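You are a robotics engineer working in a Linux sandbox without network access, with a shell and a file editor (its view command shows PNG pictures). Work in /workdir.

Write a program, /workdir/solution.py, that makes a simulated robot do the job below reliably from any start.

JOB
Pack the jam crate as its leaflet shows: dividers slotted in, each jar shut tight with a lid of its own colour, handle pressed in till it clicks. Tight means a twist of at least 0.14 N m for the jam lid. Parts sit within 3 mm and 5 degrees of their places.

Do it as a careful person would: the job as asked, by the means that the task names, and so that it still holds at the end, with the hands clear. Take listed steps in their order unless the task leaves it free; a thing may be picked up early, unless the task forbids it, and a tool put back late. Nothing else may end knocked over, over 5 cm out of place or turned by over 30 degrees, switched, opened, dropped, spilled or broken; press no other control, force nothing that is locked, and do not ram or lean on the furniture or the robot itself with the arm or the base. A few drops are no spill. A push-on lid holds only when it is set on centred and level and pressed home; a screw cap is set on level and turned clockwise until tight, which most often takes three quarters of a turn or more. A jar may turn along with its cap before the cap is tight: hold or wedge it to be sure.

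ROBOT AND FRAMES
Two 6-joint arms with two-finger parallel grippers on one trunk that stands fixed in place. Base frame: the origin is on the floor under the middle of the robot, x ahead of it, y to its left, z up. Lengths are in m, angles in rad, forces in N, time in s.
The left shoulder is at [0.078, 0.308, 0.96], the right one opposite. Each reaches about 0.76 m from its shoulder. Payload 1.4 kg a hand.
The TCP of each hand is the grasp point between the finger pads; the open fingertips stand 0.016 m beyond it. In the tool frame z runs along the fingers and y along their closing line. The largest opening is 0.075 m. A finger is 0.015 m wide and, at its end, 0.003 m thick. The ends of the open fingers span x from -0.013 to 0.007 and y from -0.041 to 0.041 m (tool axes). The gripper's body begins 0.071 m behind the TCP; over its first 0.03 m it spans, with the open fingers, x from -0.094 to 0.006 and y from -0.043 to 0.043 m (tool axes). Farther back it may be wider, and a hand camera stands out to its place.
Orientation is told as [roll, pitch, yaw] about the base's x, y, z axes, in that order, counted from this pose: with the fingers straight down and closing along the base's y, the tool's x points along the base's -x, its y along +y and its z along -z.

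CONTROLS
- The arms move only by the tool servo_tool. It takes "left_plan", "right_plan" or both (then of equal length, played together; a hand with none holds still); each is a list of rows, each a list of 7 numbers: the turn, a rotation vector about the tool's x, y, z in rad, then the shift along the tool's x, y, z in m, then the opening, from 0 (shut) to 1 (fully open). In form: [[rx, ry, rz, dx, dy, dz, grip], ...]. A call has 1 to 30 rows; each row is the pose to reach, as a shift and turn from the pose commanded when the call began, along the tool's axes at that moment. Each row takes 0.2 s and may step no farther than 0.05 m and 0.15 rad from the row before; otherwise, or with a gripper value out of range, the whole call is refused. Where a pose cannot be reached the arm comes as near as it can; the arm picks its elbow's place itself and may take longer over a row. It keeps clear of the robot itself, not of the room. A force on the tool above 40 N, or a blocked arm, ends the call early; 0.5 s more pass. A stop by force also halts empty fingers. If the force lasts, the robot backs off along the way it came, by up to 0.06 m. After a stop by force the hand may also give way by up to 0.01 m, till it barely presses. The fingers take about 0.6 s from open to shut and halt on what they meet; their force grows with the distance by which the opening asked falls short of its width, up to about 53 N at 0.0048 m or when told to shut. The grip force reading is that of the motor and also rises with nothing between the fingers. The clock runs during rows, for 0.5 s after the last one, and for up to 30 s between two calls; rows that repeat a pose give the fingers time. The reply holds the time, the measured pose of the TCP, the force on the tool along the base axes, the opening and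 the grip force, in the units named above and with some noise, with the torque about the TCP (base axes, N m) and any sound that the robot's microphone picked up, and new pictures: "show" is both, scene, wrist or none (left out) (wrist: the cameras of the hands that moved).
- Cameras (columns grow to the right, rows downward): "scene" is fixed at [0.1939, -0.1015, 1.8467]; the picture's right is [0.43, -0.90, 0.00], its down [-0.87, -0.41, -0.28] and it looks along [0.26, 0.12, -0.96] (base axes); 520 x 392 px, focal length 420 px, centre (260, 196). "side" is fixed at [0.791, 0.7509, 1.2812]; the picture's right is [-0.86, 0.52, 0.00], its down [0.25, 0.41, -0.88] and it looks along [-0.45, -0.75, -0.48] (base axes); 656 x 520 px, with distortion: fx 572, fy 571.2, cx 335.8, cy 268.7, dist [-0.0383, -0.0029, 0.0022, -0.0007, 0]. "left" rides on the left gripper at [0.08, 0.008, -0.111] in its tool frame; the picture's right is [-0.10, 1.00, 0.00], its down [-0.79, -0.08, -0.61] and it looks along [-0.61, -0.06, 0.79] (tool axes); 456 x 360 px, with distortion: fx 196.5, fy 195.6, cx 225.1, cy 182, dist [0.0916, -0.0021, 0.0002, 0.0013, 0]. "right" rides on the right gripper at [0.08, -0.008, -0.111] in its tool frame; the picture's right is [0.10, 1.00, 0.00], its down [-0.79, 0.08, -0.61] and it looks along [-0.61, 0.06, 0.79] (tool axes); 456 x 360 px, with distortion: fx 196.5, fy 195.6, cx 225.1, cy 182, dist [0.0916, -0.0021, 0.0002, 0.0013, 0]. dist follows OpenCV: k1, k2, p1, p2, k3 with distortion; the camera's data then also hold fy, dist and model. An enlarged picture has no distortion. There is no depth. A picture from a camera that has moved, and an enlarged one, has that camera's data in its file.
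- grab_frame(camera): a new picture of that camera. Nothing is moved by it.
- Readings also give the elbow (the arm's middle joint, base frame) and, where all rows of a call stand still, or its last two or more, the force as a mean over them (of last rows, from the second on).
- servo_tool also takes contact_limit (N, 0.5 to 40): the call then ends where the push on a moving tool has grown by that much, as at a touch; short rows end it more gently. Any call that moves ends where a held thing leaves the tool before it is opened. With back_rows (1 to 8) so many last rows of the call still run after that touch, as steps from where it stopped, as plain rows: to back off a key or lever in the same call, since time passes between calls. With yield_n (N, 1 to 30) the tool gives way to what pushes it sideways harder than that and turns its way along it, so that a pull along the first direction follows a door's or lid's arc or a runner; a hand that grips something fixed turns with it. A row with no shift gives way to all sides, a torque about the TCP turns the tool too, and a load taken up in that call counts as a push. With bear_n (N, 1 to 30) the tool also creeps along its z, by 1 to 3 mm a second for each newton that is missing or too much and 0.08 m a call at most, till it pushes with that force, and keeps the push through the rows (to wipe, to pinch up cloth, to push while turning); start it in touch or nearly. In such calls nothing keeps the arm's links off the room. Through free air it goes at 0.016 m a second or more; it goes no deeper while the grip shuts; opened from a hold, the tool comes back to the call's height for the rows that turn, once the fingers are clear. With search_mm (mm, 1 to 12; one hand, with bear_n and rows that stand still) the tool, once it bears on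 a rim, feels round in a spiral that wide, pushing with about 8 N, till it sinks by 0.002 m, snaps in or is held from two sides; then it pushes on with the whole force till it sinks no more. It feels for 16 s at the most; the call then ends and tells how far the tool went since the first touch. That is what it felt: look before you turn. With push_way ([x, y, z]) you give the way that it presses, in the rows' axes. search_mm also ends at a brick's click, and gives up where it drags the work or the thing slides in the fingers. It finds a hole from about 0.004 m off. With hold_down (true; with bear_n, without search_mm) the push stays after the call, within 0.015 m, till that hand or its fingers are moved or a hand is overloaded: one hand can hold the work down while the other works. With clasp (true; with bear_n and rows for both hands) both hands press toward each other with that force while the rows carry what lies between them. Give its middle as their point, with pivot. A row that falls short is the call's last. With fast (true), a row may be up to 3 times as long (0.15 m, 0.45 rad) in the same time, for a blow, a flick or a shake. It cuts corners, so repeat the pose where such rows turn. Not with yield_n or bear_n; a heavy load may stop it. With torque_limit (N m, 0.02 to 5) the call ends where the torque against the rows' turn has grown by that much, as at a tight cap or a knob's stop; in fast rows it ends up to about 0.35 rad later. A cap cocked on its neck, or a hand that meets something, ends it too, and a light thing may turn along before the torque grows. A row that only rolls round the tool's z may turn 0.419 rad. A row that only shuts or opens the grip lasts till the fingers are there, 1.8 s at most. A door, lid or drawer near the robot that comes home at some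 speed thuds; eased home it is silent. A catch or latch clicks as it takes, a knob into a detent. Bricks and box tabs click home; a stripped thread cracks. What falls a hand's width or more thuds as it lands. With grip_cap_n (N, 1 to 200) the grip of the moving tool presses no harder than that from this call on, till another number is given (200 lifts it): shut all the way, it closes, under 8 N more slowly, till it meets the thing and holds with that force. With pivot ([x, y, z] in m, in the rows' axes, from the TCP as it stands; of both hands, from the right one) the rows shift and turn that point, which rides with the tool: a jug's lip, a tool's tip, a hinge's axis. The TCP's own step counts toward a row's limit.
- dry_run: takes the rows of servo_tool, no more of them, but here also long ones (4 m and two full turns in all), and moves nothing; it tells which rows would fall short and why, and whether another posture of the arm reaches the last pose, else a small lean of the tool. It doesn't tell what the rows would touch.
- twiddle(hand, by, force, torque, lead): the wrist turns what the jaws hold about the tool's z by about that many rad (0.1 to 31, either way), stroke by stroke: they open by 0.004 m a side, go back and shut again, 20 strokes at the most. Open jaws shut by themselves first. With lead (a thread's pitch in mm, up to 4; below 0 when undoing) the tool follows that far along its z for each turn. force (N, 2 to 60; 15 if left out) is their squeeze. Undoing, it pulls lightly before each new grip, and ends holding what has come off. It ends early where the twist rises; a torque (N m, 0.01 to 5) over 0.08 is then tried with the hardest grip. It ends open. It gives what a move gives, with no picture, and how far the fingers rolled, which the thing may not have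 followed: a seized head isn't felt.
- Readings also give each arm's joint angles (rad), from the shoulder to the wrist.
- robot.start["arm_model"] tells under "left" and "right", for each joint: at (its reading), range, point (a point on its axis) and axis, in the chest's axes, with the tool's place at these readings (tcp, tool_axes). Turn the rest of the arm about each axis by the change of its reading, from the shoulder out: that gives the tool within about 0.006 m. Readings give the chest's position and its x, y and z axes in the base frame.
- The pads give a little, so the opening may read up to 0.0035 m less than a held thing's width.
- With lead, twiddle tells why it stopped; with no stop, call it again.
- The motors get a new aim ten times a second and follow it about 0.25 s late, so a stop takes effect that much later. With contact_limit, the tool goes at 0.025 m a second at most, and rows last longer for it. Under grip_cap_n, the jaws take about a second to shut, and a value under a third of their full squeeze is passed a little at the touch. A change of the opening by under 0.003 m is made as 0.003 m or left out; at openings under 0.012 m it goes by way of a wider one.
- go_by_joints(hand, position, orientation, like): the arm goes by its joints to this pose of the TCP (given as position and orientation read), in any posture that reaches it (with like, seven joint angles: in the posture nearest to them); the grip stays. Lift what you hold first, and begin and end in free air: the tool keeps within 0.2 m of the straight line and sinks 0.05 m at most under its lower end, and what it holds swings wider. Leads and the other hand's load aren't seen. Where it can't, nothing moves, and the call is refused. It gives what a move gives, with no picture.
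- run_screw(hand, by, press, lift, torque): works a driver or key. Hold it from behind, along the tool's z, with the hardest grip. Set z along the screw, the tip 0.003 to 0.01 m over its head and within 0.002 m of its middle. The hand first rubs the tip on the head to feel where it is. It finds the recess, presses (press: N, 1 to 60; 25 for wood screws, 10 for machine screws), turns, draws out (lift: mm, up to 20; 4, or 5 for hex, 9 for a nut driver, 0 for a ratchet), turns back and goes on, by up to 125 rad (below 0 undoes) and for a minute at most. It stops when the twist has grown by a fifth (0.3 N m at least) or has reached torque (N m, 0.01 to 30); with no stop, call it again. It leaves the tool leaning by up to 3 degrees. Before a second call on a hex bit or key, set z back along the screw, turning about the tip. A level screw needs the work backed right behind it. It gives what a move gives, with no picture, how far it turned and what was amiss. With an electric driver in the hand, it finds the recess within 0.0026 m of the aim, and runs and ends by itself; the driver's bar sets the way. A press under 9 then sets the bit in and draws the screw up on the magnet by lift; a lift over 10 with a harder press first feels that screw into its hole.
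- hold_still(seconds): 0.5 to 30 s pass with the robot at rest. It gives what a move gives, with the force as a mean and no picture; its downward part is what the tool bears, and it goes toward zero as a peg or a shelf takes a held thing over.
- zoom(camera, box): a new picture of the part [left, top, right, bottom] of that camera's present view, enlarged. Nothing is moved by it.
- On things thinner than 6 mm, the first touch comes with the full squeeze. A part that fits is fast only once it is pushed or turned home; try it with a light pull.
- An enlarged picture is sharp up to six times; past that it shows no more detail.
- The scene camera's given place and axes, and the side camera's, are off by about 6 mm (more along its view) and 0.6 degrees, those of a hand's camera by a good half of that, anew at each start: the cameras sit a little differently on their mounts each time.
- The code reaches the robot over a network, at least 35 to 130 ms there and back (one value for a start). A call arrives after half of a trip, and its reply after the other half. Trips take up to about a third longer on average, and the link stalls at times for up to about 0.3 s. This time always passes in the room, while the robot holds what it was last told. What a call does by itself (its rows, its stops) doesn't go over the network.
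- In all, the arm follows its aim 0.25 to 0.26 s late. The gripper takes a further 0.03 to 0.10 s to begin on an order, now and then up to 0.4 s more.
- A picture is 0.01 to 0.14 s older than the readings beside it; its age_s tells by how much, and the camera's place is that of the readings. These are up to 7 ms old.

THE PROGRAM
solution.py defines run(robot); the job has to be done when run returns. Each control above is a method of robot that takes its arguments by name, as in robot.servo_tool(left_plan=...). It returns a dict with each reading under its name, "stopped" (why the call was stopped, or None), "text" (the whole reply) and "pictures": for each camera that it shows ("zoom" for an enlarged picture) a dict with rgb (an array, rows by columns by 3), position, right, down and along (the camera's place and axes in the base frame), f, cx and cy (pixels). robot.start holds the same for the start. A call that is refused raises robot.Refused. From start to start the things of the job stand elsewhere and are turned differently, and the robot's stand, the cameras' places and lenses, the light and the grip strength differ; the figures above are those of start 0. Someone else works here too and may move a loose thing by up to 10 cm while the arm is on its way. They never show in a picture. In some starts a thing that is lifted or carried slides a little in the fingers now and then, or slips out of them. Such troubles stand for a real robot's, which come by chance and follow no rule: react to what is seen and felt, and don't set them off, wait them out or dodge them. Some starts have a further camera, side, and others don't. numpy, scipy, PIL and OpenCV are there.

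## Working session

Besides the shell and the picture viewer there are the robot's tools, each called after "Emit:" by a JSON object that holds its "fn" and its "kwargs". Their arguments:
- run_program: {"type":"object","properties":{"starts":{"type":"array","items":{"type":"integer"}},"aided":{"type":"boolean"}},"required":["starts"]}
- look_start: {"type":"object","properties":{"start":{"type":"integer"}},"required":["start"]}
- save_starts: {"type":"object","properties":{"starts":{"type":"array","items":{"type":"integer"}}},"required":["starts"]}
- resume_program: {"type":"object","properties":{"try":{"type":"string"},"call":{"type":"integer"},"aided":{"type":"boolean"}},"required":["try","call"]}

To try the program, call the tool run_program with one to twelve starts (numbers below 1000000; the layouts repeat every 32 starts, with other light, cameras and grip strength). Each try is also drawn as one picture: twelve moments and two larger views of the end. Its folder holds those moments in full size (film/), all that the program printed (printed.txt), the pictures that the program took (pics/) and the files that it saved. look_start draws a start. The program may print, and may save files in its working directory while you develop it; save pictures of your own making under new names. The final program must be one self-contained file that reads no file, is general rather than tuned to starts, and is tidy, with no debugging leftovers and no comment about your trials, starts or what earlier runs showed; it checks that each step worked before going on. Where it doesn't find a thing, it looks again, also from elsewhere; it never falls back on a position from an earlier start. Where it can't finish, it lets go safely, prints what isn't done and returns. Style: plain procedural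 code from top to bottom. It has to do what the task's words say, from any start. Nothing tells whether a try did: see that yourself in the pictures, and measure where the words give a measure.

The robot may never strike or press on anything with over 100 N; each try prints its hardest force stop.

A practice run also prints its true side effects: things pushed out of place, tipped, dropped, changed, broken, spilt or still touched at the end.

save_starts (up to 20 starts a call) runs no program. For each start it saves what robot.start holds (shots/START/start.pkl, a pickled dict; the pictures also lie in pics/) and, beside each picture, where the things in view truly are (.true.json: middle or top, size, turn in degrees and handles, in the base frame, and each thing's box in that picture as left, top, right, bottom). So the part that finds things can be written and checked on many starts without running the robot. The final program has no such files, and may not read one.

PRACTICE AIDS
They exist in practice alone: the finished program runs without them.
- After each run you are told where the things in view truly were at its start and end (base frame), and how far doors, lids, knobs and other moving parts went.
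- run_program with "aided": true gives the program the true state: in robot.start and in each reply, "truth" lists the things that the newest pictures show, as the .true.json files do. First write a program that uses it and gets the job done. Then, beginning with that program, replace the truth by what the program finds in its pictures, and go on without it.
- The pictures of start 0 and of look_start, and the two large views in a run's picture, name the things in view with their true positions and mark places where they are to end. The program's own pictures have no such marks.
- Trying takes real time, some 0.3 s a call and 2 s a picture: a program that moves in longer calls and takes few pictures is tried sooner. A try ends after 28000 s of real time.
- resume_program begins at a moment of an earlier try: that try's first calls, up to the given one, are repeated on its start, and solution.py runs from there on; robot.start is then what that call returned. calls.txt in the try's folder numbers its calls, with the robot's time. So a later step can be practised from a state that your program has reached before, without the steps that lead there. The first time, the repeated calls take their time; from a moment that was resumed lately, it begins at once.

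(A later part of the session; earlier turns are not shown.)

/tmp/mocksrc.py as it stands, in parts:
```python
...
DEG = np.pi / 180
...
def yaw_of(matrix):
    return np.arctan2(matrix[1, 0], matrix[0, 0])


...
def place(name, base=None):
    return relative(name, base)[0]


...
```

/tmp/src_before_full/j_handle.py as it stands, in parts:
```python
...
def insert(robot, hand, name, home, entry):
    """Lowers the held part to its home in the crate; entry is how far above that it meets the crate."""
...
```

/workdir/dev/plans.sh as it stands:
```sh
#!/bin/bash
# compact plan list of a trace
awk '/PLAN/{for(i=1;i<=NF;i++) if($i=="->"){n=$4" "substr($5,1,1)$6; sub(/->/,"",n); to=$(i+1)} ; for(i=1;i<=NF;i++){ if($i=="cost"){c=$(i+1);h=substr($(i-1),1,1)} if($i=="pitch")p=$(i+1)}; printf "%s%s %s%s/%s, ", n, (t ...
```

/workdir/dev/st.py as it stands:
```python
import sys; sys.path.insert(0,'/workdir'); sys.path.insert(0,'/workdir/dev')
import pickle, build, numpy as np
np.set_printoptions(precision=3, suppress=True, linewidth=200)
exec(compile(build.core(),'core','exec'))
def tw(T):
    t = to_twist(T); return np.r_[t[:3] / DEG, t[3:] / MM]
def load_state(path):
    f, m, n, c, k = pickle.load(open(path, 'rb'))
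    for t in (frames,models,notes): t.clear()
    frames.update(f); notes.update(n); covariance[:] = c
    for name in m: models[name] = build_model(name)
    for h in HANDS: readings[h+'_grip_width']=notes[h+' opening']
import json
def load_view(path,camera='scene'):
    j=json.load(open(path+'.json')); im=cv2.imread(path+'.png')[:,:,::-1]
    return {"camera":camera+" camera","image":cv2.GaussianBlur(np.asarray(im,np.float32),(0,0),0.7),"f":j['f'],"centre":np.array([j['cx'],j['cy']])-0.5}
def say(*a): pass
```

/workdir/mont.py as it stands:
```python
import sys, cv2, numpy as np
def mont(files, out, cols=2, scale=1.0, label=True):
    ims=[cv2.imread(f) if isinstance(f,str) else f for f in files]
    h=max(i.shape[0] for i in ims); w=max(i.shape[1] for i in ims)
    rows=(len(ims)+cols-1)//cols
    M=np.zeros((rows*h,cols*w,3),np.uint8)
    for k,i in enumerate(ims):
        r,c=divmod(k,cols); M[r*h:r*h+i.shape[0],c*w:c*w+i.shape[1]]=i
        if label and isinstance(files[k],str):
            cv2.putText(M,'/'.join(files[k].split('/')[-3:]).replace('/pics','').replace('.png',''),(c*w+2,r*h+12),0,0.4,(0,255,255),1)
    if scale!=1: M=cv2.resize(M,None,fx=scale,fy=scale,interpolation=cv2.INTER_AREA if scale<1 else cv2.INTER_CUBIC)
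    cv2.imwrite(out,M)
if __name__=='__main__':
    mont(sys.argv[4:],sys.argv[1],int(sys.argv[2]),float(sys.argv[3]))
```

Emit:
{"fn": "run_program", "kwargs": {"starts": [34,3,5,6,7,8,10,11,12,13,14,15]}}

```text
start 34: the program ran to its end; ended at 1173 s after 1202 calls; force stops 0; side effects: none; picture: runs/023_start34/film.png
truly, at the start (base frame, m): jam crate middle [0.509, 0.021, 0.76], turned -87.0 degrees; short divider middle [0.521, -0.123, 0.763], turned -3.0 degrees; short divider middle [0.519, -0.163, 0.763], turned -3.0 degrees; long divider middle [0.517, -0.203, 0.763], turned -3.0 degrees; strawberry jam jar middle [0.387, 0.211, 0.773], turned -49.0 degrees; strawberry jam jar middle [0.6, 0.301, 0.773], turned 31.0 degrees; apricot jam jar middle [0.471, 0.198, 0.773], turned -74.0 degrees; apricot jam jar middle [0.363, 0.313, 0.773], turned 176.0 degrees; damson jam jar middle [0.604, 0.176, 0.773], turned 74.0 degrees; damson jam jar middle [0.492, 0.301, 0.773], turned -69.0 degrees; jam lid middle [0.617, 0.023, 0.747], turned 17.0 degrees; jam lid middle [0.333, 0.025, 0.747], turned 94.0 degrees; jam lid middle [0.396, 0.023, 0.747], turned -89.0 degrees; jam lid middle [0.648, -0.05, 0.747], turned -55.0 degrees; jam lid middle [0.365, -0.105, 0.747], turned -65.0 degrees; jam lid middle [0.376, 0.13, 0.747], turned -170.0 degrees
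truly, at the end (base frame, m): jam crate middle [0.451, 0.015, 0.76], turned -93.0 degrees; short divider middle [0.452, 0.043, 0.762], turned -3.0 degrees; short divider middle [0.449, -0.014, 0.762], turned -3.0 degrees; long divider middle [0.451, 0.015, 0.762], turned 87.0 degrees; strawberry jam jar middle [0.482, 0.069, 0.778], turned 87.0 degrees; strawberry jam jar middle [0.427, 0.072, 0.778], turned -93.0 degrees; apricot jam jar middle [0.479, 0.014, 0.778], turned -94.0 degrees; apricot jam jar middle [0.423, 0.015, 0.778], turned 85.0 degrees; damson jam jar middle [0.42, -0.039, 0.778], turned 87.0 degrees; damson jam jar middle [0.476, -0.043, 0.778], turned -94.0 degrees; jam lid middle [0.427, 0.072, 0.808], turned 140.0 degrees; jam lid middle [0.482, 0.069, 0.808], turned 165.0 degrees; jam lid middle [0.423, 0.015, 0.808], turned 118.0 degrees; jam lid middle [0.479, 0.014, 0.808], turned 107.0 degrees; jam lid middle [0.476, -0.043, 0.808], turned 51.0 degrees; jam lid middle [0.42, -0.039, 0.808], turned -45.0 degrees
The crate is packed.

start 3: the program ran to its end; ended at 1237 s after 1224 calls; force stops 0; side effects: none; picture: runs/023_start3/film.png
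truly, at the start (base frame, m): jam crate middle [0.605, 0.025, 0.76], turned 79.0 degrees; short divider middle [0.561, -0.138, 0.763], turned 10.0 degrees; short divider middle [0.568, -0.177, 0.763], turned 10.0 degrees; long divider middle [0.574, -0.217, 0.763], turned 10.0 degrees; strawberry jam jar middle [0.367, 0.112, 0.773], turned -35.0 degrees; strawberry jam jar middle [0.589, 0.321, 0.773], turned 74.0 degrees; apricot jam jar middle [0.563, 0.179, 0.773], turned -94.0 degrees; apricot jam jar middle [0.407, 0.316, 0.773], turned 138.0 degrees; damson jam jar middle [0.636, 0.223, 0.773], turned 2.0 degrees; damson jam jar middle [0.491, 0.261, 0.773], turned 24.0 degrees; jam lid middle [0.45, -0.02, 0.747], turned -106.0 degrees; jam lid middle [0.403, -0.254, 0.747], turned 9.0 degrees; jam lid middle [0.454, 0.101, 0.747], turned -123.0 degrees; jam lid middle [0.4, -0.107, 0.747], turned 160.0 degrees; jam lid middle [0.395, -0.18, 0.747], turned -32.0 degrees; jam lid middle [0.383, -0.03, 0.747], turned 111.0 degrees
truly, at the end (base frame, m): jam crate middle [0.45, -0.011, 0.76], turned 76.0 degrees; short divider middle [0.456, 0.016, 0.762], turned -14.0 degrees; short divider middle [0.443, -0.039, 0.762], turned -14.0 degrees; long divider middle [0.449, -0.011, 0.762], turned 76.0 degrees; strawberry jam jar middle [0.492, 0.038, 0.778], turned 76.0 degrees; strawberry jam jar middle [0.437, 0.05, 0.778], turned 75.0 degrees; apricot jam jar middle [0.423, -0.006, 0.778], turned -104.0 degrees; apricot jam jar middle [0.478, -0.018, 0.778], turned 76.0 degrees; damson jam jar middle [0.409, -0.058, 0.778], turned -104.0 degrees; damson jam jar middle [0.465, -0.073, 0.778], turned 75.0 degrees; jam lid middle [0.492, 0.038, 0.808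], turned 69.0 degrees; jam lid middle [0.437, 0.05, 0.808], turned -163.0 degrees; jam lid middle [0.478, -0.018, 0.808], turned -77.0 degrees; jam lid middle [0.423, -0.006, 0.808], turned -162.0 degrees; jam lid middle [0.465, -0.073, 0.808], turned 27.0 degrees; jam lid middle [0.409, -0.058, 0.808], turned -90.0 degrees
The crate is packed.

start 5: the program ran to its end; ended at 1076 s after 1070 calls; force stops 0; side effects: none; picture: runs/023_start5/film.png
truly, at the start (base frame, m): jam crate middle [0.505, -0.038, 0.76], turned -93.0 degrees; short divider middle [0.522, -0.185, 0.763], turned -2.0 degrees; short divider middle [0.52, -0.225, 0.763], turned -2.0 degrees; long divider middle [0.519, -0.265, 0.763], turned -2.0 degrees; strawberry jam jar middle [0.458, 0.121, 0.773], turned -118.0 degrees; strawberry jam jar middle [0.517, 0.21, 0.773], turned 74.0 degrees; apricot jam jar middle [0.373, 0.141, 0.773], turned 84.0 degrees; apricot jam jar middle [0.415, 0.246, 0.773], turned -152.0 degrees; damson jam jar middle [0.611, 0.121, 0.773], turned 176.0 degrees; damson jam jar middle [0.602, 0.216, 0.773], turned 0.0 degrees; jam lid middle [0.366, -0.057, 0.747], turned 96.0 degrees; jam lid middle [0.329, -0.323, 0.747], turned -121.0 degrees; jam lid middle [0.614, -0.109, 0.747], turned 77.0 degrees; jam lid middle [0.345, -0.14, 0.747], turned -43.0 degrees; jam lid middle [0.366, -0.228, 0.747], turned -38.0 degrees; jam lid middle [0.361, 0.018, 0.747], turned -71.0 degrees
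truly, at the end (base frame, m): jam crate middle [0.469, -0.033, 0.76], turned -95.0 degrees; short divider middle [0.472, -0.005, 0.762], turned -5.0 degrees; short divider middle [0.466, -0.062, 0.762], turned -6.0 degrees; long divider middle [0.469, -0.033, 0.762], turned 85.0 degrees; strawberry jam jar middle [0.446, 0.026, 0.778], turned 84.0 degrees; strawberry jam jar middle [0.504, 0.021, 0.778], turned 84.0 degrees; apricot jam jar middle [0.498, -0.035, 0.778], turned 84.0 degrees; apricot jam jar middle [0.442, -0.032, 0.778], turned 85.0 degrees; damson jam jar middle [0.437, -0.086, 0.778], turned 84.0 degrees; damson jam jar middle [0.492, -0.092, 0.778], turned -96.0 degrees; jam lid middle [0.446, 0.026, 0.808], turned 136.0 degrees; jam lid middle [0.504, 0.021, 0.808], turned -28.0 degrees; jam lid middle [0.498, -0.035, 0.808], turned -153.0 degrees; jam lid middle [0.442, -0.032, 0.808], turned 109.0 degrees; jam lid middle [0.437, -0.086, 0.808], turned 121.0 degrees; jam lid middle [0.492, -0.092, 0.808], turned 81.0 degrees
The crate is packed.

start 6: the program ran to its end; ended at 1076 s after 1109 calls; force stops 0; side effects: none; picture: runs/023_start6/film.png
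truly, at the start (base frame, m): jam crate middle [0.469, -0.043, 0.76], turned -90.0 degrees; short divider middle [0.473, -0.198, 0.763], turned 0.0 degrees; short divider middle [0.473, -0.238, 0.763], turned 0.0 degrees; long divider middle [0.474, -0.278, 0.763], turned 0.0 degrees; strawberry jam jar middle [0.344, 0.111, 0.773], turned 77.0 degrees; strawberry jam jar middle [0.444, 0.247, 0.773], turned -82.0 degrees; apricot jam jar middle [0.347, -0.041, 0.773], turned 152.0 degrees; apricot jam jar middle [0.342, 0.274, 0.773], turned -74.0 degrees; damson jam jar middle [0.451, 0.115, 0.773], turned 84.0 degrees; damson jam jar middle [0.583, -0.09, 0.773], turned -176.0 degrees; jam lid middle [0.529, 0.147, 0.747], turned 176.0 degrees; jam lid middle [0.325, -0.163, 0.747], turned 169.0 degrees; jam lid middle [0.263, 0.088, 0.747], turned -114.0 degrees; jam lid middle [0.26, -0.008, 0.747], turned 4.0 degrees; jam lid middle [0.291, -0.233, 0.747], turned -36.0 degrees; jam lid middle [0.348, 0.2, 0.747], turned -174.0 degrees
truly, at the end (base frame, m): jam crate middle [0.476, -0.039, 0.76], turned -98.0 degrees; short divider middle [0.48, -0.011, 0.762], turned -8.0 degrees; short divider middle [0.472, -0.067, 0.762], turned -8.0 degrees; long divider middle [0.476, -0.039, 0.762], turned 82.0 degrees; strawberry jam jar middle [0.512, 0.013, 0.778], turned 82.0 degrees; strawberry jam jar middle [0.455, 0.02, 0.778], turned -98.0 degrees; apricot jam jar middle [0.504, -0.042, 0.778], turned -99.0 degrees; apricot jam jar middle [0.447, -0.033, 0.778], turned -98.0 degrees; damson jam jar middle [0.496, -0.098, 0.778], turned 80.0 degrees; damson jam jar middle [0.441, -0.091, 0.778], turned -99.0 degrees; jam lid middle [0.455, 0.02, 0.808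], turned -88.0 degrees; jam lid middle [0.512, 0.013, 0.808], turned 18.0 degrees; jam lid middle [0.447, -0.033, 0.808], turned 12.0 degrees; jam lid middle [0.504, -0.042, 0.808], turned 70.0 degrees; jam lid middle [0.496, -0.098, 0.808], turned -2.0 degrees; jam lid middle [0.441, -0.091, 0.808], turned -136.0 degrees
The crate is packed.

start 7: the program ran to its end; ended at 1144 s after 1184 calls; force stops 0; side effects: none; picture: runs/023_start7/film.png
truly, at the start (base frame, m): jam crate middle [0.479, -0.01, 0.76], turned 8.0 degrees; short divider middle [0.482, -0.136, 0.763], turned 3.0 degrees; short divider middle [0.484, -0.176, 0.763], turned 3.0 degrees; long divider middle [0.486, -0.216, 0.763], turned 3.0 degrees; strawberry jam jar middle [0.294, 0.281, 0.773], turned -33.0 degrees; strawberry jam jar middle [0.544, 0.304, 0.773], turned -96.0 degrees; apricot jam jar middle [0.405, 0.207, 0.773], turned 66.0 degrees; apricot jam jar middle [0.36, 0.118, 0.773], turned 96.0 degrees; damson jam jar middle [0.556, 0.159, 0.773], turned -81.0 degrees; damson jam jar middle [0.438, 0.301, 0.773], turned -15.0 degrees; jam lid middle [0.55, 0.225, 0.747], turned -180.0 degrees; jam lid middle [0.298, -0.252, 0.747], turned -88.0 degrees; jam lid middle [0.476, 0.111, 0.747], turned 150.0 degrees; jam lid middle [0.297, -0.078, 0.747], turned -23.0 degrees; jam lid middle [0.305, -0.158, 0.747], turned -22.0 degrees; jam lid middle [0.297, 0.031, 0.747], turned -172.0 degrees
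truly, at the end (base frame, m): jam crate middle [0.43, 0.007, 0.76], turned 5.0 degrees; short divider middle [0.402, 0.004, 0.762], turned 95.0 degrees; short divider middle [0.458, 0.009, 0.762], turned 95.0 degrees; long divider middle [0.43, 0.007, 0.762], turned 5.0 degrees; strawberry jam jar middle [0.372, 0.029, 0.778], turned 5.0 degrees; strawberry jam jar middle [0.376, -0.028, 0.778], turned -175.0 degrees; apricot jam jar middle [0.434, -0.022, 0.778], turned 5.0 degrees; apricot jam jar middle [0.428, 0.035, 0.778], turned -175.0 degrees; damson jam jar middle [0.483, 0.041, 0.778], turned -175.0 degrees; damson jam jar middle [0.488, -0.016, 0.778], turned 5.0 degrees; jam lid middle [0.372, 0.029, 0.808], turned -91.0 degrees; jam lid middle [0.376, -0.028, 0.808], turned 75.0 degrees; jam lid middle [0.428, 0.035, 0.808], turned -90.0 degrees; jam lid middle [0.434, -0.022, 0.808], turned -88.0 degrees; jam lid middle [0.488, -0.016, 0.808], turned 88.0 degrees; jam lid middle [0.483, 0.041, 0.808], turned 29.0 degrees
The crate is packed.

start 8: the program ran to its end; ended at 1273 s after 1271 calls; force stops 0; side effects: none; picture: runs/023_start8/film.png
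truly, at the start (base frame, m): jam crate middle [0.545, -0.096, 0.76], turned -91.0 degrees; short divider middle [0.538, -0.246, 0.763], turned -2.0 degrees; short divider middle [0.537, -0.286, 0.763], turned -2.0 degrees; long divider middle [0.536, -0.326, 0.763], turned -2.0 degrees; strawberry jam jar middle [0.41, 0.088, 0.773], turned -56.0 degrees; strawberry jam jar middle [0.564, 0.228, 0.773], turned -102.0 degrees; apricot jam jar middle [0.662, -0.155, 0.773], turned -5.0 degrees; apricot jam jar middle [0.482, 0.191, 0.773], turned 92.0 degrees; damson jam jar middle [0.568, 0.082, 0.773], turned 146.0 degrees; damson jam jar middle [0.35, 0.199, 0.773], turned 171.0 degrees; jam lid middle [0.383, -0.076, 0.747], turned -92.0 degrees; jam lid middle [0.365, -0.349, 0.747], turned 60.0 degrees; jam lid middle [0.42, -0.14, 0.747], turned 1.0 degrees; jam lid middle [0.341, -0.181, 0.747], turned -47.0 degrees; jam lid middle [0.387, -0.279, 0.747], turned 165.0 degrees; jam lid middle [0.374, 0.01, 0.747], turned -91.0 degrees
truly, at the end (base frame, m): jam crate middle [0.491, -0.108, 0.76], turned -94.0 degrees; short divider middle [0.492, -0.08, 0.762], turned -4.0 degrees; short divider middle [0.488, -0.136, 0.762], turned -4.0 degrees; long divider middle [0.49, -0.108, 0.762], turned 86.0 degrees; strawberry jam jar middle [0.521, -0.053, 0.778], turned -95.0 degrees; strawberry jam jar middle [0.467, -0.049, 0.778], turned -94.0 degrees; apricot jam jar middle [0.52, -0.109, 0.778], turned 86.0 degrees; apricot jam jar middle [0.463, -0.106, 0.778], turned 85.0 degrees; damson jam jar middle [0.459, -0.161, 0.778], turned 86.0 degrees; damson jam jar middle [0.515, -0.166, 0.778], turned 85.0 degrees; jam lid middle [0.521, -0.053, 0.808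], turned 44.0 degrees; jam lid middle [0.467, -0.049, 0.808], turned 176.0 degrees; jam lid middle [0.463, -0.106, 0.808], turned 53.0 degrees; jam lid middle [0.52, -0.109, 0.808], turned 136.0 degrees; jam lid middle [0.459, -0.161, 0.808], turned -42.0 degrees; jam lid middle [0.515, -0.166, 0.808], turned 98.0 degrees
The crate is packed.

start 10: the program ran to its end; ended at 1107 s after 1118 calls; force stops 0; side effects: none; picture: runs/023_start10/film.png
truly, at the start (base frame, m): jam crate middle [0.502, -0.085, 0.76], turned -94.0 degrees; short divider middle [0.474, -0.24, 0.763], turned 5.0 degrees; short divider middle [0.477, -0.28, 0.763], turned 5.0 degrees; long divider middle [0.481, -0.32, 0.763], turned 5.0 degrees; strawberry jam jar middle [0.343, 0.065, 0.773], turned 92.0 degrees; strawberry jam jar middle [0.505, 0.231, 0.773], turned 85.0 degrees; apricot jam jar middle [0.427, 0.077, 0.773], turned 94.0 degrees; apricot jam jar middle [0.277, 0.205, 0.773], turned 147.0 degrees; damson jam jar middle [0.545, 0.14, 0.773], turned 6.0 degrees; damson jam jar middle [0.423, 0.155, 0.773], turned -77.0 degrees; jam lid middle [0.288, -0.094, 0.747], turned -10.0 degrees; jam lid middle [0.289, -0.356, 0.747], turned 117.0 degrees; jam lid middle [0.266, 0.015, 0.747], turned -130.0 degrees; jam lid middle [0.379, -0.155, 0.747], turned -20.0 degrees; jam lid middle [0.294, -0.281, 0.747], turned 23.0 degrees; jam lid middle [0.362, -0.039, 0.747], turned -90.0 degrees
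truly, at the end (base frame, m): jam crate middle [0.501, -0.083, 0.76], turned -95.0 degrees; short divider middle [0.504, -0.055, 0.762], turned -5.0 degrees; short divider middle [0.499, -0.11, 0.762], turned -5.0 degrees; long divider middle [0.501, -0.082, 0.762], turned 85.0 degrees; strawberry jam jar middle [0.535, -0.028, 0.778], turned 86.0 degrees; strawberry jam jar middle [0.479, -0.024, 0.778], turned 85.0 degrees; apricot jam jar middle [0.53, -0.084, 0.778], turned 85.0 degrees; apricot jam jar middle [0.474, -0.08, 0.778], turned 85.0 degrees; damson jam jar middle [0.469, -0.136, 0.778], turned -95.0 degrees; damson jam jar middle [0.525, -0.14, 0.778], turned -96.0 degrees; jam lid middle [0.479, -0.024, 0.808], turned 112.0 degrees; jam lid middle [0.535, -0.028, 0.808], turned 7.0 degrees; jam lid middle [0.474, -0.08, 0.808], turned -31.0 degrees; jam lid middle [0.53, -0.084, 0.808], turned 131.0 degrees; jam lid middle [0.525, -0.14, 0.808], turned 63.0 degrees; jam lid middle [0.469, -0.136, 0.808], turned 61.0 degrees
The crate is packed.

start 11: the program ran to its end; ended at 1231 s after 1192 calls; force stops 0; side effects: none; picture: runs/023_start11/film.png
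truly, at the start (base frame, m): jam crate middle [0.528, 0.012, 0.76], turned -90.0 degrees; short divider middle [0.537, -0.146, 0.763], turned -2.0 degrees; short divider middle [0.535, -0.186, 0.763], turned -2.0 degrees; long divider middle [0.533, -0.226, 0.763], turned -2.0 degrees; strawberry jam jar middle [0.424, 0.183, 0.773], turned 100.0 degrees; strawberry jam jar middle [0.597, 0.32, 0.773], turned 90.0 degrees; apricot jam jar middle [0.465, 0.275, 0.773], turned 177.0 degrees; apricot jam jar middle [0.351, 0.302, 0.773], turned 17.0 degrees; damson jam jar middle [0.503, 0.18, 0.773], turned -120.0 degrees; damson jam jar middle [0.391, 0.028, 0.773], turned -8.0 degrees; jam lid middle [0.329, 0.003, 0.747], turned -90.0 degrees; jam lid middle [0.339, -0.244, 0.747], turned -64.0 degrees; jam lid middle [0.314, 0.199, 0.747], turned 54.0 degrees; jam lid middle [0.341, -0.069, 0.747], turned -33.0 degrees; jam lid middle [0.353, -0.145, 0.747], turned -15.0 degrees; jam lid middle [0.416, 0.104, 0.747], turned 114.0 degrees
truly, at the end (base frame, m): jam crate middle [0.447, -0.001, 0.76], turned -93.0 degrees; short divider middle [0.448, 0.028, 0.762], turned -3.0 degrees; short divider middle [0.446, -0.029, 0.762], turned -3.0 degrees; long divider middle [0.447, -0.001, 0.762], turned 87.0 degrees; strawberry jam jar middle [0.479, 0.053, 0.778], turned -93.0 degrees; strawberry jam jar middle [0.421, 0.057, 0.778], turned 87.0 degrees; apricot jam jar middle [0.476, -0.001, 0.778], turned 87.0 degrees; apricot jam jar middle [0.418, -0.001, 0.778], turned -93.0 degrees; damson jam jar middle [0.417, -0.056, 0.778], turned 87.0 degrees; damson jam jar middle [0.473, -0.058, 0.778], turned -93.0 degrees; jam lid middle [0.479, 0.053, 0.808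], turned -26.0 degrees; jam lid middle [0.421, 0.057, 0.808], turned 99.0 degrees; jam lid middle [0.418, -0.001, 0.808], turned 67.0 degrees; jam lid middle [0.476, -0.001, 0.808], turned 129.0 degrees; jam lid middle [0.473, -0.058, 0.808], turned 89.0 degrees; jam lid middle [0.417, -0.056, 0.808], turned -107.0 degrees
The crate is packed.

start 12: the program ran to its end; ended at 1222 s after 1208 calls; force stops 0; side effects: none; picture: runs/023_start12/film.png
truly, at the start (base frame, m): jam crate middle [0.522, 0.008, 0.76], turned 7.0 degrees; short divider middle [0.537, -0.213, 0.763], turned -1.0 degrees; short divider middle [0.536, -0.253, 0.763], turned -1.0 degrees; long divider middle [0.535, -0.293, 0.763], turned -1.0 degrees; strawberry jam jar middle [0.363, 0.04, 0.773], turned -175.0 degrees; strawberry jam jar middle [0.559, 0.264, 0.773], turned -7.0 degrees; apricot jam jar middle [0.48, 0.133, 0.773], turned -92.0 degrees; apricot jam jar middle [0.385, 0.282, 0.773], turned -83.0 degrees; damson jam jar middle [0.571, 0.177, 0.773], turned -96.0 degrees; damson jam jar middle [0.467, 0.226, 0.773], turned -132.0 degrees; jam lid middle [0.373, -0.056, 0.747], turned -104.0 degrees; jam lid middle [0.351, -0.32, 0.747], turned 146.0 degrees; jam lid middle [0.559, -0.114, 0.747], turned 31.0 degrees; jam lid middle [0.378, -0.138, 0.747], turned -44.0 degrees; jam lid middle [0.337, -0.225, 0.747], turned -1.0 degrees; jam lid middle [0.367, 0.2, 0.747], turned 127.0 degrees
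truly, at the end (base frame, m): jam crate middle [0.435, -0.008, 0.76], turned 6.0 degrees; short divider middle [0.407, -0.011, 0.762], turned 96.0 degrees; short divider middle [0.463, -0.005, 0.762], turned 96.0 degrees; long divider middle [0.435, -0.008, 0.762], turned 6.0 degrees; strawberry jam jar middle [0.382, -0.041, 0.778], turned -175.0 degrees; strawberry jam jar middle [0.376, 0.014, 0.778], turned 6.0 degrees; apricot jam jar middle [0.438, -0.036, 0.778], turned 5.0 degrees; apricot jam jar middle [0.431, 0.021, 0.778], turned 5.0 degrees; damson jam jar middle [0.489, 0.025, 0.778], turned -174.0 degrees; damson jam jar middle [0.495, -0.03, 0.778], turned -174.0 degrees; jam lid middle [0.376, 0.014, 0.808], turned -61.0 degrees; jam lid middle [0.382, -0.041, 0.808], turned -73.0 degrees; jam lid middle [0.431, 0.021, 0.808], turned 126.0 degrees; jam lid middle [0.438, -0.036, 0.808], turned 118.0 degrees; jam lid middle [0.495, -0.03, 0.808], turned 140.0 degrees; jam lid middle [0.489, 0.025, 0.808], turned -128.0 degrees
The crate is packed.

start 13: the program ran to its end; ended at 1028 s after 1373 calls; force stops 0; side effects: none; picture: runs/023_start13/film.png
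truly, at the start (base frame, m): jam crate middle [0.625, -0.09, 0.76], turned 92.0 degrees; short divider middle [0.579, -0.248, 0.763], turned 0.0 degrees; short divider middle [0.579, -0.288, 0.763], turned 0.0 degrees; long divider middle [0.579, -0.328, 0.763], turned 0.0 degrees; strawberry jam jar middle [0.479, 0.004, 0.773], turned 24.0 degrees; strawberry jam jar middle [0.387, 0.057, 0.773], turned -139.0 degrees; apricot jam jar middle [0.469, 0.113, 0.773], turned 13.0 degrees; apricot jam jar middle [0.598, 0.108, 0.773], turned -102.0 degrees; damson jam jar middle [0.407, 0.232, 0.773], turned 4.0 degrees; damson jam jar middle [0.517, -0.086, 0.773], turned 177.0 degrees; jam lid middle [0.377, 0.166, 0.747], turned 1.0 degrees; jam lid middle [0.405, -0.347, 0.747], turned -77.0 degrees; jam lid middle [0.357, -0.094, 0.747], turned -81.0 degrees; jam lid middle [0.469, -0.161, 0.747], turned -30.0 degrees; jam lid middle [0.423, -0.267, 0.747], turned 162.0 degrees; jam lid middle [0.426, -0.095, 0.747], turned 80.0 degrees
truly, at the end (base frame, m): jam crate middle [0.477, -0.118, 0.76], turned 86.0 degrees; short divider middle [0.479, -0.091, 0.762], turned -4.0 degrees; short divider middle [0.475, -0.146, 0.762], turned -4.0 degrees; long divider middle [0.477, -0.118, 0.762], turned 86.0 degrees; strawberry jam jar middle [0.453, -0.061, 0.778], turned -94.0 degrees; strawberry jam jar middle [0.509, -0.065, 0.778], turned 86.0 degrees; apricot jam jar middle [0.506, -0.119, 0.778], turned 87.0 degrees; apricot jam jar middle [0.449, -0.118, 0.778], turned -93.0 degrees; damson jam jar middle [0.502, -0.177, 0.778], turned -94.0 degrees; damson jam jar middle [0.524, 0.014, 0.765], turned -29.0 degrees; jam lid middle [0.377, 0.166,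 0.747], turned 1.0 degrees; jam lid middle [0.405, -0.347, 0.747], turned -77.0 degrees; jam lid middle [0.357, -0.094, 0.747], turned -81.0 degrees; jam lid middle [0.368, -0.159, 0.747], turned -30.0 degrees; jam lid middle [0.423, -0.267, 0.747], turned 162.0 degrees; jam lid middle [0.372, -0.029, 0.747], turned 80.0 degrees
Not done: jar purple 2, lid red 1, lid red 2, lid orange 1, lid orange 2, lid purple 1, lid purple 2, handle

start 14: the program ran to its end; ended at 715 s after 934 calls; force stops 0; side effects: none; picture: runs/023_start14/film.png
truly, at the start (base frame, m): jam crate middle [0.551, -0.043, 0.76], turned -86.0 degrees; short divider middle [0.578, -0.204, 0.763], turned -6.0 degrees; short divider middle [0.574, -0.244, 0.763], turned -6.0 degrees; long divider middle [0.57, -0.284, 0.763], turned -6.0 degrees; strawberry jam jar middle [0.412, 0.033, 0.773], turned -100.0 degrees; strawberry jam jar middle [0.605, 0.257, 0.773], turned 93.0 degrees; apricot jam jar middle [0.547, 0.131, 0.773], turned 124.0 degrees; apricot jam jar middle [0.437, 0.12, 0.773], turned 134.0 degrees; damson jam jar middle [0.655, 0.157, 0.773], turned -98.0 degrees; damson jam jar middle [0.519, 0.241, 0.773], turned -67.0 degrees; jam lid middle [0.422, -0.232, 0.747], turned 100.0 degrees; jam lid middle [0.422, -0.082, 0.747], turned -4.0 degrees; jam lid middle [0.394, 0.226, 0.747], turned 44.0 degrees; jam lid middle [0.404, -0.163, 0.747], turned 134.0 degrees; jam lid middle [0.358, -0.29, 0.747], turned 109.0 degrees; jam lid middle [0.664, -0.081, 0.747], turned 4.0 degrees
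truly, at the end (base frame, m): jam crate middle [0.47, -0.032, 0.76], turned -87.0 degrees; short divider middle [0.468, -0.003, 0.762], turned 3.0 degrees; short divider middle [0.472, -0.06, 0.762], turned 3.0 degrees; long divider middle [0.47, -0.032, 0.762], turned 93.0 degrees; strawberry jam jar middle [0.482, -0.206, 0.773], turned -178.0 degrees; strawberry jam jar middle [0.496, 0.026, 0.778], turned 94.0 degrees; apricot jam jar middle [0.499, -0.032, 0.778], turned 93.0 degrees; apricot jam jar middle [0.443, -0.035, 0.778], turned 93.0 degrees; damson jam jar middle [0.445, -0.091, 0.778], turned -86.0 degrees; damson jam jar middle [0.502, -0.088, 0.778], turned -87.0 degrees; jam lid middle [0.422, -0.232, 0.747], turned 100.0 degrees; jam lid middle [0.371, 0.087, 0.747], turned -5.0 degrees; jam lid middle [0.394, 0.226, 0.747], turned 44.0 degrees; jam lid middle [0.404, -0.163, 0.747], turned 134.0 degrees; jam lid middle [0.358, -0.29, 0.747], turned 109.0 degrees; jam lid middle [0.664, -0.081, 0.747], turned 4.0 degrees
Not done: jar red 1, lid red 1, lid red 2, lid orange 1, lid orange 2, lid purple 1, lid purple 2, handle

start 15: the program ran to its end; ended at 1135 s after 1157 calls; force stops 0; side effects: none; picture: runs/023_start15/film.png
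truly, at the start (base frame, m): jam crate middle [0.531, -0.106, 0.76], turned -92.0 degrees; short divider middle [0.519, -0.263, 0.763], turned 8.0 degrees; short divider middle [0.525, -0.302, 0.763], turned 8.0 degrees; long divider middle [0.531, -0.342, 0.763], turned 8.0 degrees; strawberry jam jar middle [0.4, 0.019, 0.773], turned -128.0 degrees; strawberry jam jar middle [0.588, 0.141, 0.773], turned 48.0 degrees; apricot jam jar middle [0.401, 0.13, 0.773], turned -156.0 degrees; apricot jam jar middle [0.322, 0.115, 0.773], turned -165.0 degrees; damson jam jar middle [0.584, 0.061, 0.773], turned 93.0 degrees; damson jam jar middle [0.495, 0.142, 0.773], turned 135.0 degrees; jam lid middle [0.367, -0.253, 0.747], turned 157.0 degrees; jam lid middle [0.347, -0.431, 0.747], turned -2.0 degrees; jam lid middle [0.391, -0.17, 0.747], turned -68.0 degrees; jam lid middle [0.374, -0.09, 0.747], turned 137.0 degrees; jam lid middle [0.348, -0.332, 0.747], turned 0.0 degrees; jam lid middle [0.474, 0.063, 0.747], turned 97.0 degrees
truly, at the end (base frame, m): jam crate middle [0.487, -0.123, 0.76], turned -94.0 degrees; short divider middle [0.488, -0.094, 0.762], turned -4.0 degrees; short divider middle [0.485, -0.15, 0.762], turned -4.0 degrees; long divider middle [0.486, -0.123, 0.762], turned 86.0 degrees; strawberry jam jar middle [0.519, -0.067, 0.778], turned 86.0 degrees; strawberry jam jar middle [0.462, -0.065, 0.778], turned 86.0 degrees; apricot jam jar middle [0.459, -0.12, 0.778], turned -94.0 degrees; apricot jam jar middle [0.515, -0.123, 0.778], turned 86.0 degrees; damson jam jar middle [0.455, -0.178, 0.778], turned 86.0 degrees; damson jam jar middle [0.512, -0.182, 0.778], turned 86.0 degrees; jam lid middle [0.462, -0.065, 0.808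], turned -55.0 degrees; jam lid middle [0.519, -0.067, 0.808], turned 130.0 degrees; jam lid middle [0.459, -0.12, 0.808], turned 110.0 degrees; jam lid middle [0.515, -0.123, 0.808], turned -38.0 degrees; jam lid middle [0.455, -0.178, 0.808], turned 140.0 degrees; jam lid middle [0.512, -0.182, 0.808], turned -131.0 degrees
The crate is packed.
```

```bash
cd /workdir; for s in 34 3 5 6 7 8 10 11 12 13 14 15; do echo "== $s $(dev/plans.sh runs/023_start$s/trace.txt | sed 's/ [lr][0-9.]*\/[0-9]*,//g' | cut -c1-700)"; done
```

```text
== 34 Lo2* CRATE* short1 short2 long Jr2 Jo1 Jo2 Jr1 Jp1 Jp2 Lo2 Lr1 <  SB 1 ><  SLIPPED rack ><  SLIPPED Lred 1 >Lr1 Lp1 Lp2 Lr2 Lo1 handle 
== 3 Lp2* Lr2* Lo1* Lo2* CRATE* short1 short2 long <  SLIPPED crate >Jr1 Jr2 Jo1 Jo2 Jp2 Jp1 Lp1 Lo1 Lr1 <  SLIPPED Lred 1 >Lp2 Lo2 Lr2 handle 
== 5 CRATE* short1 short2 long <  SLIPPED longivider >Jr1 Jr2 Jo1 Jo2 <  SLIPPED Jorange 2 >Jp2 Jp1 <  SLIPPED Jpurple 1 >Lp1 Lo1 Lr2 <  SLIPPED Lred 2 >Lp2 Lr1 Lo2 handle 
== 6 short1 short2 long Jr1 <  SLIPPED crate >Jr2 Jo2 Jo1 Jp1 Jp2 Lr1 Lp2 Lo1 Lr2 Lo2 Lp1 handle <  SLIPPED handle >
== 7 <  MISSING ['Lorange 1', 'Lorange 2'] ><  MISSING ['Lorange 2'] ><  MISSING ['Lorange 2'] ><  MISSING ['Lorange 2'] >CRATE* short1 short2 long Jr1 Jo1 Jo2 Jr2 Jp1 Jp2 Lr2 Lp2 Lr1 Lp1 Lo2 Lo1* Lo1 handle 
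== 8 <  MISSING ['Lorange 2'] ><  MISSING ['Lorange 2'] >Lo2* CRATE* short1 short2 long <  SLIPPED longivider ><  SLIPPED longivider ><  SB 1 >long <  SLIPPED longivider ><  SB 2 ><  SLIPPED crate >long Jr1 Jr2 Jp2 Jo2 Jo1 Jp1 Lr1 Lp1 Lo1 Lp2 Lo2 Lr2 handle 
== 10 short1 short2 long <  SLIPPED longivider ><  SLIPPED longivider ><  SB 1 ><  SLIPPED rack >long Jo2 Jr1 Jr2 Jo1 <  SLIPPED Jorange 1 >Jp2 Jp1 Lp1 Lr2 Lo1 <  SLIPPED Lorange 1 >Lo2 Lp2 Lr1 handle 
== 11 Jp1* <  SB 1 ><  LOST Jpurple 1 >Lp1* Jp1* CRATE* short1 short2 long Jr1 Jp1 Jp2 Jo1 Jo2 Jr2 Lr2 Lp1 Lo1 Lp2 Lr1 Lo2 handle 
== 12 Jr2* Lr2* CRATE* short1 short2 long Jr2 Jr1 <  SB 1 ><  DROPPED Jred 1 ><  SLIPPED rack >Jr1 Jo1 Jo2 <  SB 2 ><  DROPPED Jorange 2 >Jo2 Jp1 <  SLIPPED Jpurple 1 >Jp2 <  SLIPPED Jpurple 2 >Lr1 <  SB 3 >Lr2 Lo1 Lp1 <  SLIPPED Lpurple 1 >Lr1 Lp2 Lo2 handle <  SLIPPED handle >
== 13 Lp2* Lo1* <  SB 1 ><  LOST Jpurple 2 >Lo1* Jr1* Jp2* <  SB 2 ><  DROPPED Jpurple 2 ><  SLIPPED crate ><  MISSING ['Jpurple 2'] ><  MISSING ['Jpurple 2'] ><  MISSING ['Jpurple 2'] ><  MISSING ['Jpurple 2'] >CRATE* CRATE* short1 <  SB 3 ><  MISSING ['Jpurple 2'] ><  MISSING ['Jpurple 2'] ><  MISSING ['Jpurple 2'] ><  MISSING ['Jpurple 2'] >short1 short2 long <  SLIPPED longivider ><  SB 4 ><  MISSING ['Jpurple 2'] ><  MISSING ['Jpurple 2'] ><  MISSING ['Jpurple 2'] ><  MISSING ['Jpurple 2'] >long Jr2 Jr1 Jo1 Jo2 <  SB 5 ><  DROPPED Jorange 2 ><  MISSING ['Jpurple 2'] ><  MISSING ['Jpurple 2'] ><  MISSING ['Jpurple 2'] ><  MISSING ['Jpurple 2'] >Jo2 Jp1* Jp1 <  SB 6 True ><  MISSING ['Jpurple 2
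== 14 Jr1* Lr2* CRATE* short1 <  SB 1 ><  LOST Jred 1 ><  MISSING ['Jred 1'] ><  MISSING ['Jred 1'] ><  MISSING ['Jred 1'] ><  MISSING ['Jred 1'] >short1 short2 long Jr2 Jo1 Jo2 Jp2 Jp1 <  SLIPPED Jpurple 1 ><  SB 2 True ><  MISSING ['Jred 1'] ><  MISSING ['Jred 1'] ><  MISSING ['Jred 1'] ><  MISSING ['Jred 1'] ><  SB 3 True ><  MISSING ['Jred 1'] ><  MISSING ['Jred 1'] ><  MISSING ['Jred 1'] ><  MISSING ['Jred 1'] ><  SB 4 True ><  MISSING ['Jred 1'] ><  MISSING ['Jred 1'] ><  MISSING ['Jred 1'] ><  MISSING ['Jred 1'] ><  SB 5 True ><  MISSING ['Jred 1'] ><  MISSING ['Jred 1'] ><  MISSING ['Jred 1'] ><  MISSING ['Jred 1'] ><  SB 6 True ><  MISSING ['Jred 1'] ><  MISSING ['Jred 1'] ><  MISSING ['J
== 15 CRATE* short1 short2 long <  SLIPPED longivider ><  SB 1 ><  SLIPPED crate >long Jo2 Jr1 Jr2 Jo1 <  SLIPPED Jorange 1 >Jp2* Jp2 Jp1 Lp1 Lr1 Lo2 Lo1 Lr2 Lp2 handle 
```

```bash
cd /workdir && grep -n -B12 -A3 "DROPPED jar purple" runs/023_start13/trace.txt | cut -c1-200; grep -B4 "DROPPED" runs/023_start12/trace.txt runs/023_start13/trace.txt -h| cut -c1-160 | grep -v "fit\|SETB"; ls runs/023_start13/film runs/023_start13/pics | head -30 | tr '\n' ' '; ls runs/023_start13/pics | wc -l
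```

```text
133-[154 152s] PLAN jar purple 2 -> None left cost 8.6 pitch 25 [456. 188.]
134-[156 156s] bare {}
135-[157 156s] fit scene crate q 0.59 n 448 moved [-0.1 -0.  -0.   0.  -0.2  0.2] other 0.59 
136-[158 156s] fit left  jar purple 2 q 0.71 n 184 moved [ 0.2 -0.1 -0.8  0.2  0.2  0.6] other 0.71 
137-[160 158s] fit left  jar purple 2 q 0.66 n 183 moved [ 0.1  0.1 -0.3 -0.3  1.6 -2.3]  
138-[166 162s] fit left  jar purple 2 q 0.65 n 183 moved [ 0.  -0.  -0.4  0.8 -0.2  1.1]  
139-[166 162s] before close [-0.  -0.3 -0.1 -0.8  0.1  0.3]
140-[167 164s] width 0.0337
141-[171 167s] fit left  jar purple 2 q 0.65 n 170 moved [ 0.1 -0.  -0.6 -0.3  0.4  0. ] other 0.65 
142-[171 167s] deliver jar purple 2 None 0.0
143-[172 167s]    call servo_tool {} F [-1.2, 0.7, 0.2] M [-0.01, -0.03, -0.01] w 0.0 stopped in row 10 (left hand): the held thing left the tool; the commanded  []
144-[172 170s] SETBACK 2 False
145:[172 170s] DROPPED jar purple 2
146-[174 175s] fit scene crate q 0.79 n 457 moved [-0.  -0.1 -6.9  2.5 14.9 -0.4] other 0.11 
147-[174 175s] SLIPPED crate
148-[175 175s] fit scene rack q 0.70 n 774 moved [ 0.  -0.1  0.   0.1 -0.1 -0.3] other 0.70 
[286 300s] before close [ 0.2  0.2 -0.2  1.4 -0.2  2.6]
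[289 303s] width 0.0338
[291 305s]    call servo_tool {} F [2.7, -0.2, -0.7] M [0.0, 0.01, 0.01] w 0.0 stopped in row 2 (left hand): the held thing left the tool; the commanded p []
[293 308s] DROPPED jar red 1
--
[394 402s] deliver jar orange 2 crate 0.0
[395 402s]    call servo_tool {} F [0.4, -0.5, 0.0] M [-0.02, 0.0, 0.02] w 0.0 stopped in row 12 (left hand): the held thing left the tool; the commanded  []
[395 406s] DROPPED jar orange 2
--
[171 167s] deliver jar purple 2 None 0.0
[172 167s]    call servo_tool {} F [-1.2, 0.7, 0.2] M [-0.01, -0.03, -0.01] w 0.0 stopped in row 10 (left hand): the held thing left the tool; the commanded  []
[172 170s] DROPPED jar purple 2
--
[755 653s] deliver jar orange 2 crate 0.0
[756 653s]    call servo_tool {} F [8.8, -1.5, 1.7] M [0.07, 0.07, 0.0] w 0.0 stopped in row 4 (left hand): the held thing left the tool; the commanded p []
[756 654s] DROPPED jar orange 2
runs/023_start13/film: 00_0s.png 01_39s.png 02_75s.png 03_113s.png 04_161s.png 05_234s.png 06_359s.png 07_492s.png 08_643s.png 09_752s.png 10_878s.png 11_1028s.png  runs/023_start13/pics: 000_left.json 000_left.png 000_right.json 000_right.png 000_scene.json 000_scene.png 000_side.json 000_side.png 004_zoom.json 004_zoom.png 005_zoom.json 005_zoom.png 006_zoom.json 006_zoom.png 007_zoom.json 1738
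```

View /workdir/runs/023_start13/film.png

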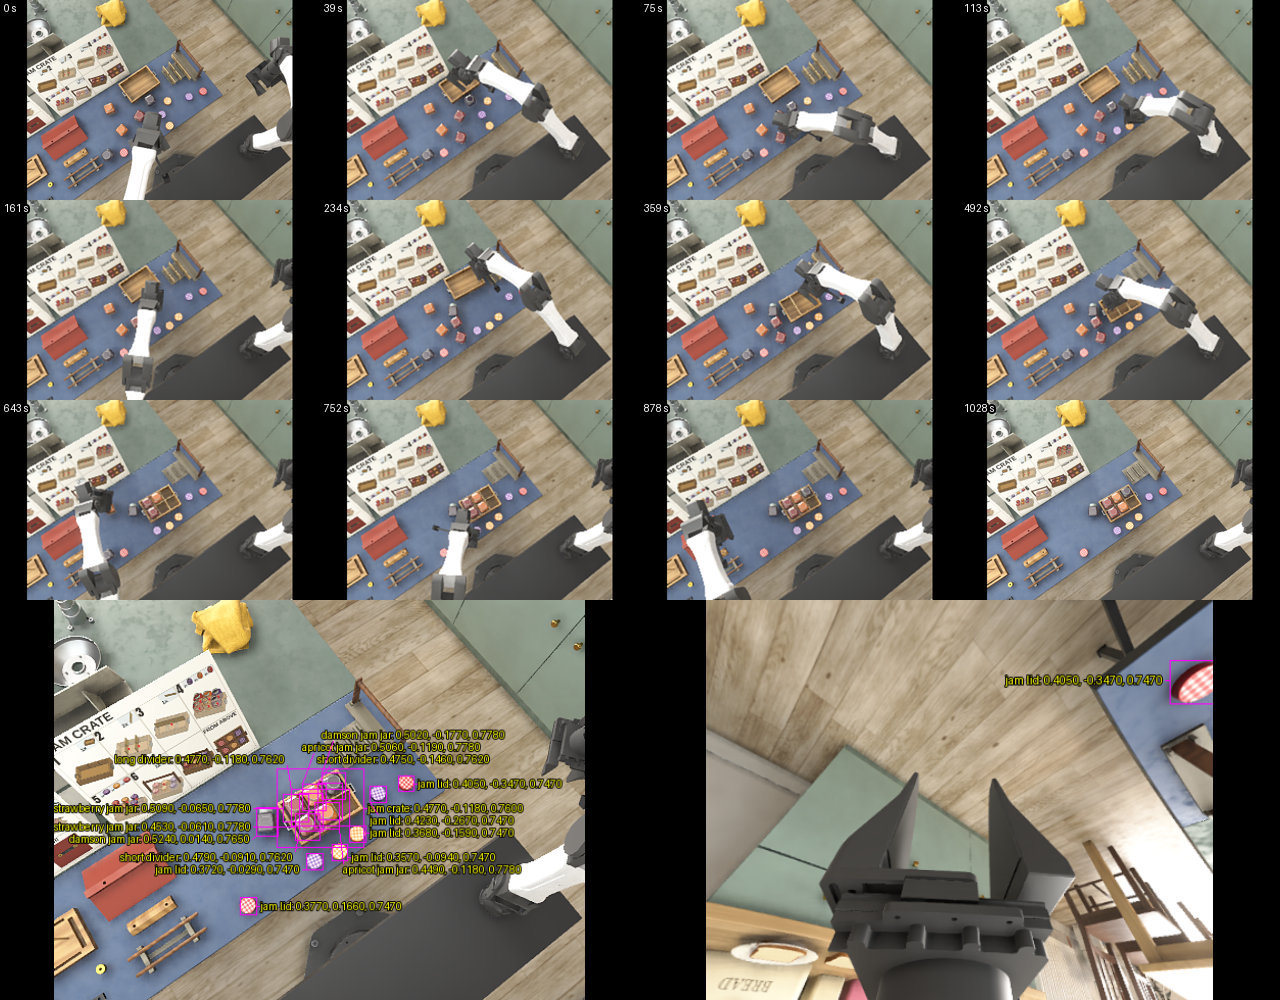

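```bash
cd /workdir && cat > /tmp/t2.py <<'E'
import sys,glob; sys.path.insert(0,'/workdir/dev')
from st import *
for run,n,name in (('021_start2',584,'jar orange 1'),('021_start2',740,'jar red 2'),('023_start12',291,'jar red 1'),('023_start12',395,'jar orange 2'),('023_start13',172,'jar purple 2'),('023_start13',756,'jar orange 2')):
    S=sorted(glob.glob(f'/workdir/runs/{run}/state*.pkl')); a=[s for s in S if int(s[-8:-4])<n][-1]; b=[s for s in S if int(s[-8:-4])>n][0]
    load_state(a); p=place(name); c=place('crate')
    load_state(b); q=place(name) if name in models else None
    print(run,name,'from',p[:2,3],round(yaw_of(p)/DEG),'to',None if q is None else (q[:2,3],round(yaw_of(q)/DEG)),'crate',c[:2,3])
E
python3 /tmp/t2.py; grep -n -A28 "LOST jar red 1" runs/023_start14/trace.txt | cut -c1-150 | head -50; python3 mont.py v/a.jpg 2 1 runs/023_start14/film/1[01]* runs/023_start13/film/04* runs/023_start13/fit0174.jpg
```

```text
021_start2 jar orange 1 from [0.472 0.198] 106 to (array([0.467, 0.2  ]), 103) crate [0.431 0.037]
021_start2 jar red 2 from [0.601 0.301] 31 to (array([0.584, 0.301]), 37) crate [0.431 0.037]
023_start12 jar red 1 from [0.558 0.262] -6 to (array([0.552, 0.264]), -6) crate [ 0.432 -0.012]
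023_start12 jar orange 2 from [0.385 0.28 ] 97 to (array([0.433, 0.176]), 141) crate [ 0.433 -0.011]
023_start13 jar purple 2 from [ 0.473 -0.07 ] -1 to None crate [ 0.617 -0.085]
023_start13 jar orange 2 from [0.589 0.113] 79 to (array([0.581, 0.118]), 70) crate [ 0.469 -0.114]
112:[135 140s] LOST jar red 1
113-[136 140s] fit scene jar red 2 q 0.78 n 209 moved [-0.  -0.3  0.1 -0.2  0.   0.3] other 0.78 
114-[137 140s] fit scene jar purple 1 q 0.66 n 208 moved [-0.1 -0.1 -0.1  1.  -0.3 -1.2] other 0.67 
115-[138 140s] fit scene jar purple 2 q 0.65 n 211 moved [-0.1  0.  -0.1  0.1 -0.5 -1. ] other 0.65 
116-[139 140s] fit scene lid purple 1 q 0.52 n 84 moved [-0.4  0.9  0.   0.5 -1.3 -4.8] other 0.52 
117-[140 140s] fit scene lid purple 2 q 0.59 n 84 moved [-0.5  0.5 -0.   2.2 -0.4 -5.6] other 0.60 
118-[141 140s] fit scene lid red 1 q 0.62 n 84 moved [-0.3  0.6  0.   1.1 -1.2 -6.4] other 0.62 
119-[142 140s] fit scene lid orange 1 q 0.62 n 84 moved [-0.6 -0.2 -0.  -0.5  0.3  3.1] other 0.62 
120-[143 140s] fit scene lid orange 2 q 0.73 n 84 moved [ 0.5 -0.  -0.  -1.  -1.2  5.8] other 0.73 
121-[144 140s] fit scene lid red 2 q 0.49 n 84 moved [-0.6  0.7 -0.   0.5 -0.2 -4.6] other 0.49 
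122-[146 140s] pattern 0.06 0.058
123-[147 140s] pattern 0.07 0.058
124-[148 140s] pattern 0.08 0.058
125-[149 140s] pattern 0.02 0.058
126-[149 140s] fit scene jar red 1 q 0.04 n 202 moved [0.  0.  0.2 0.8 0.3 0.1]  REJECTED
127-[150 140s] pattern 0.02 0.058
128-[150 140s] fit scene jar red 1 q 0.03 n 201 moved [ 0.   0.   0.2  0.6 -0.3  0.4]  REJECTED
129-[151 140s] pattern 0.32 0.058
130-[152 140s] pattern 0.02 0.058
131-[152 140s] fit scene jar red 1 q 0.10 n 200 moved [ 0.1  0.   6.1 -5.1 -2.5 -1.7]  REJECTED
132-[153 140s] pattern 0.02 0.058
133-[153 140s] fit scene jar red 1 q 0.09 n 194 moved [-0.  -0.2  4.1 -0.9  0.9 -3.5]  REJECTED
134-[154 149s] MISSING ['jar red 1']
135-[156 149s] pattern 0.05 0.058
136-[157 149s] pattern 0.00 0.058
137-[158 152s] MISSING ['jar red 1']
138-[160 152s] pattern 0.03 0.058
139-[161 152s] pattern 0.06 0.058
140-[163 162s] MISSING ['jar red 1']
```

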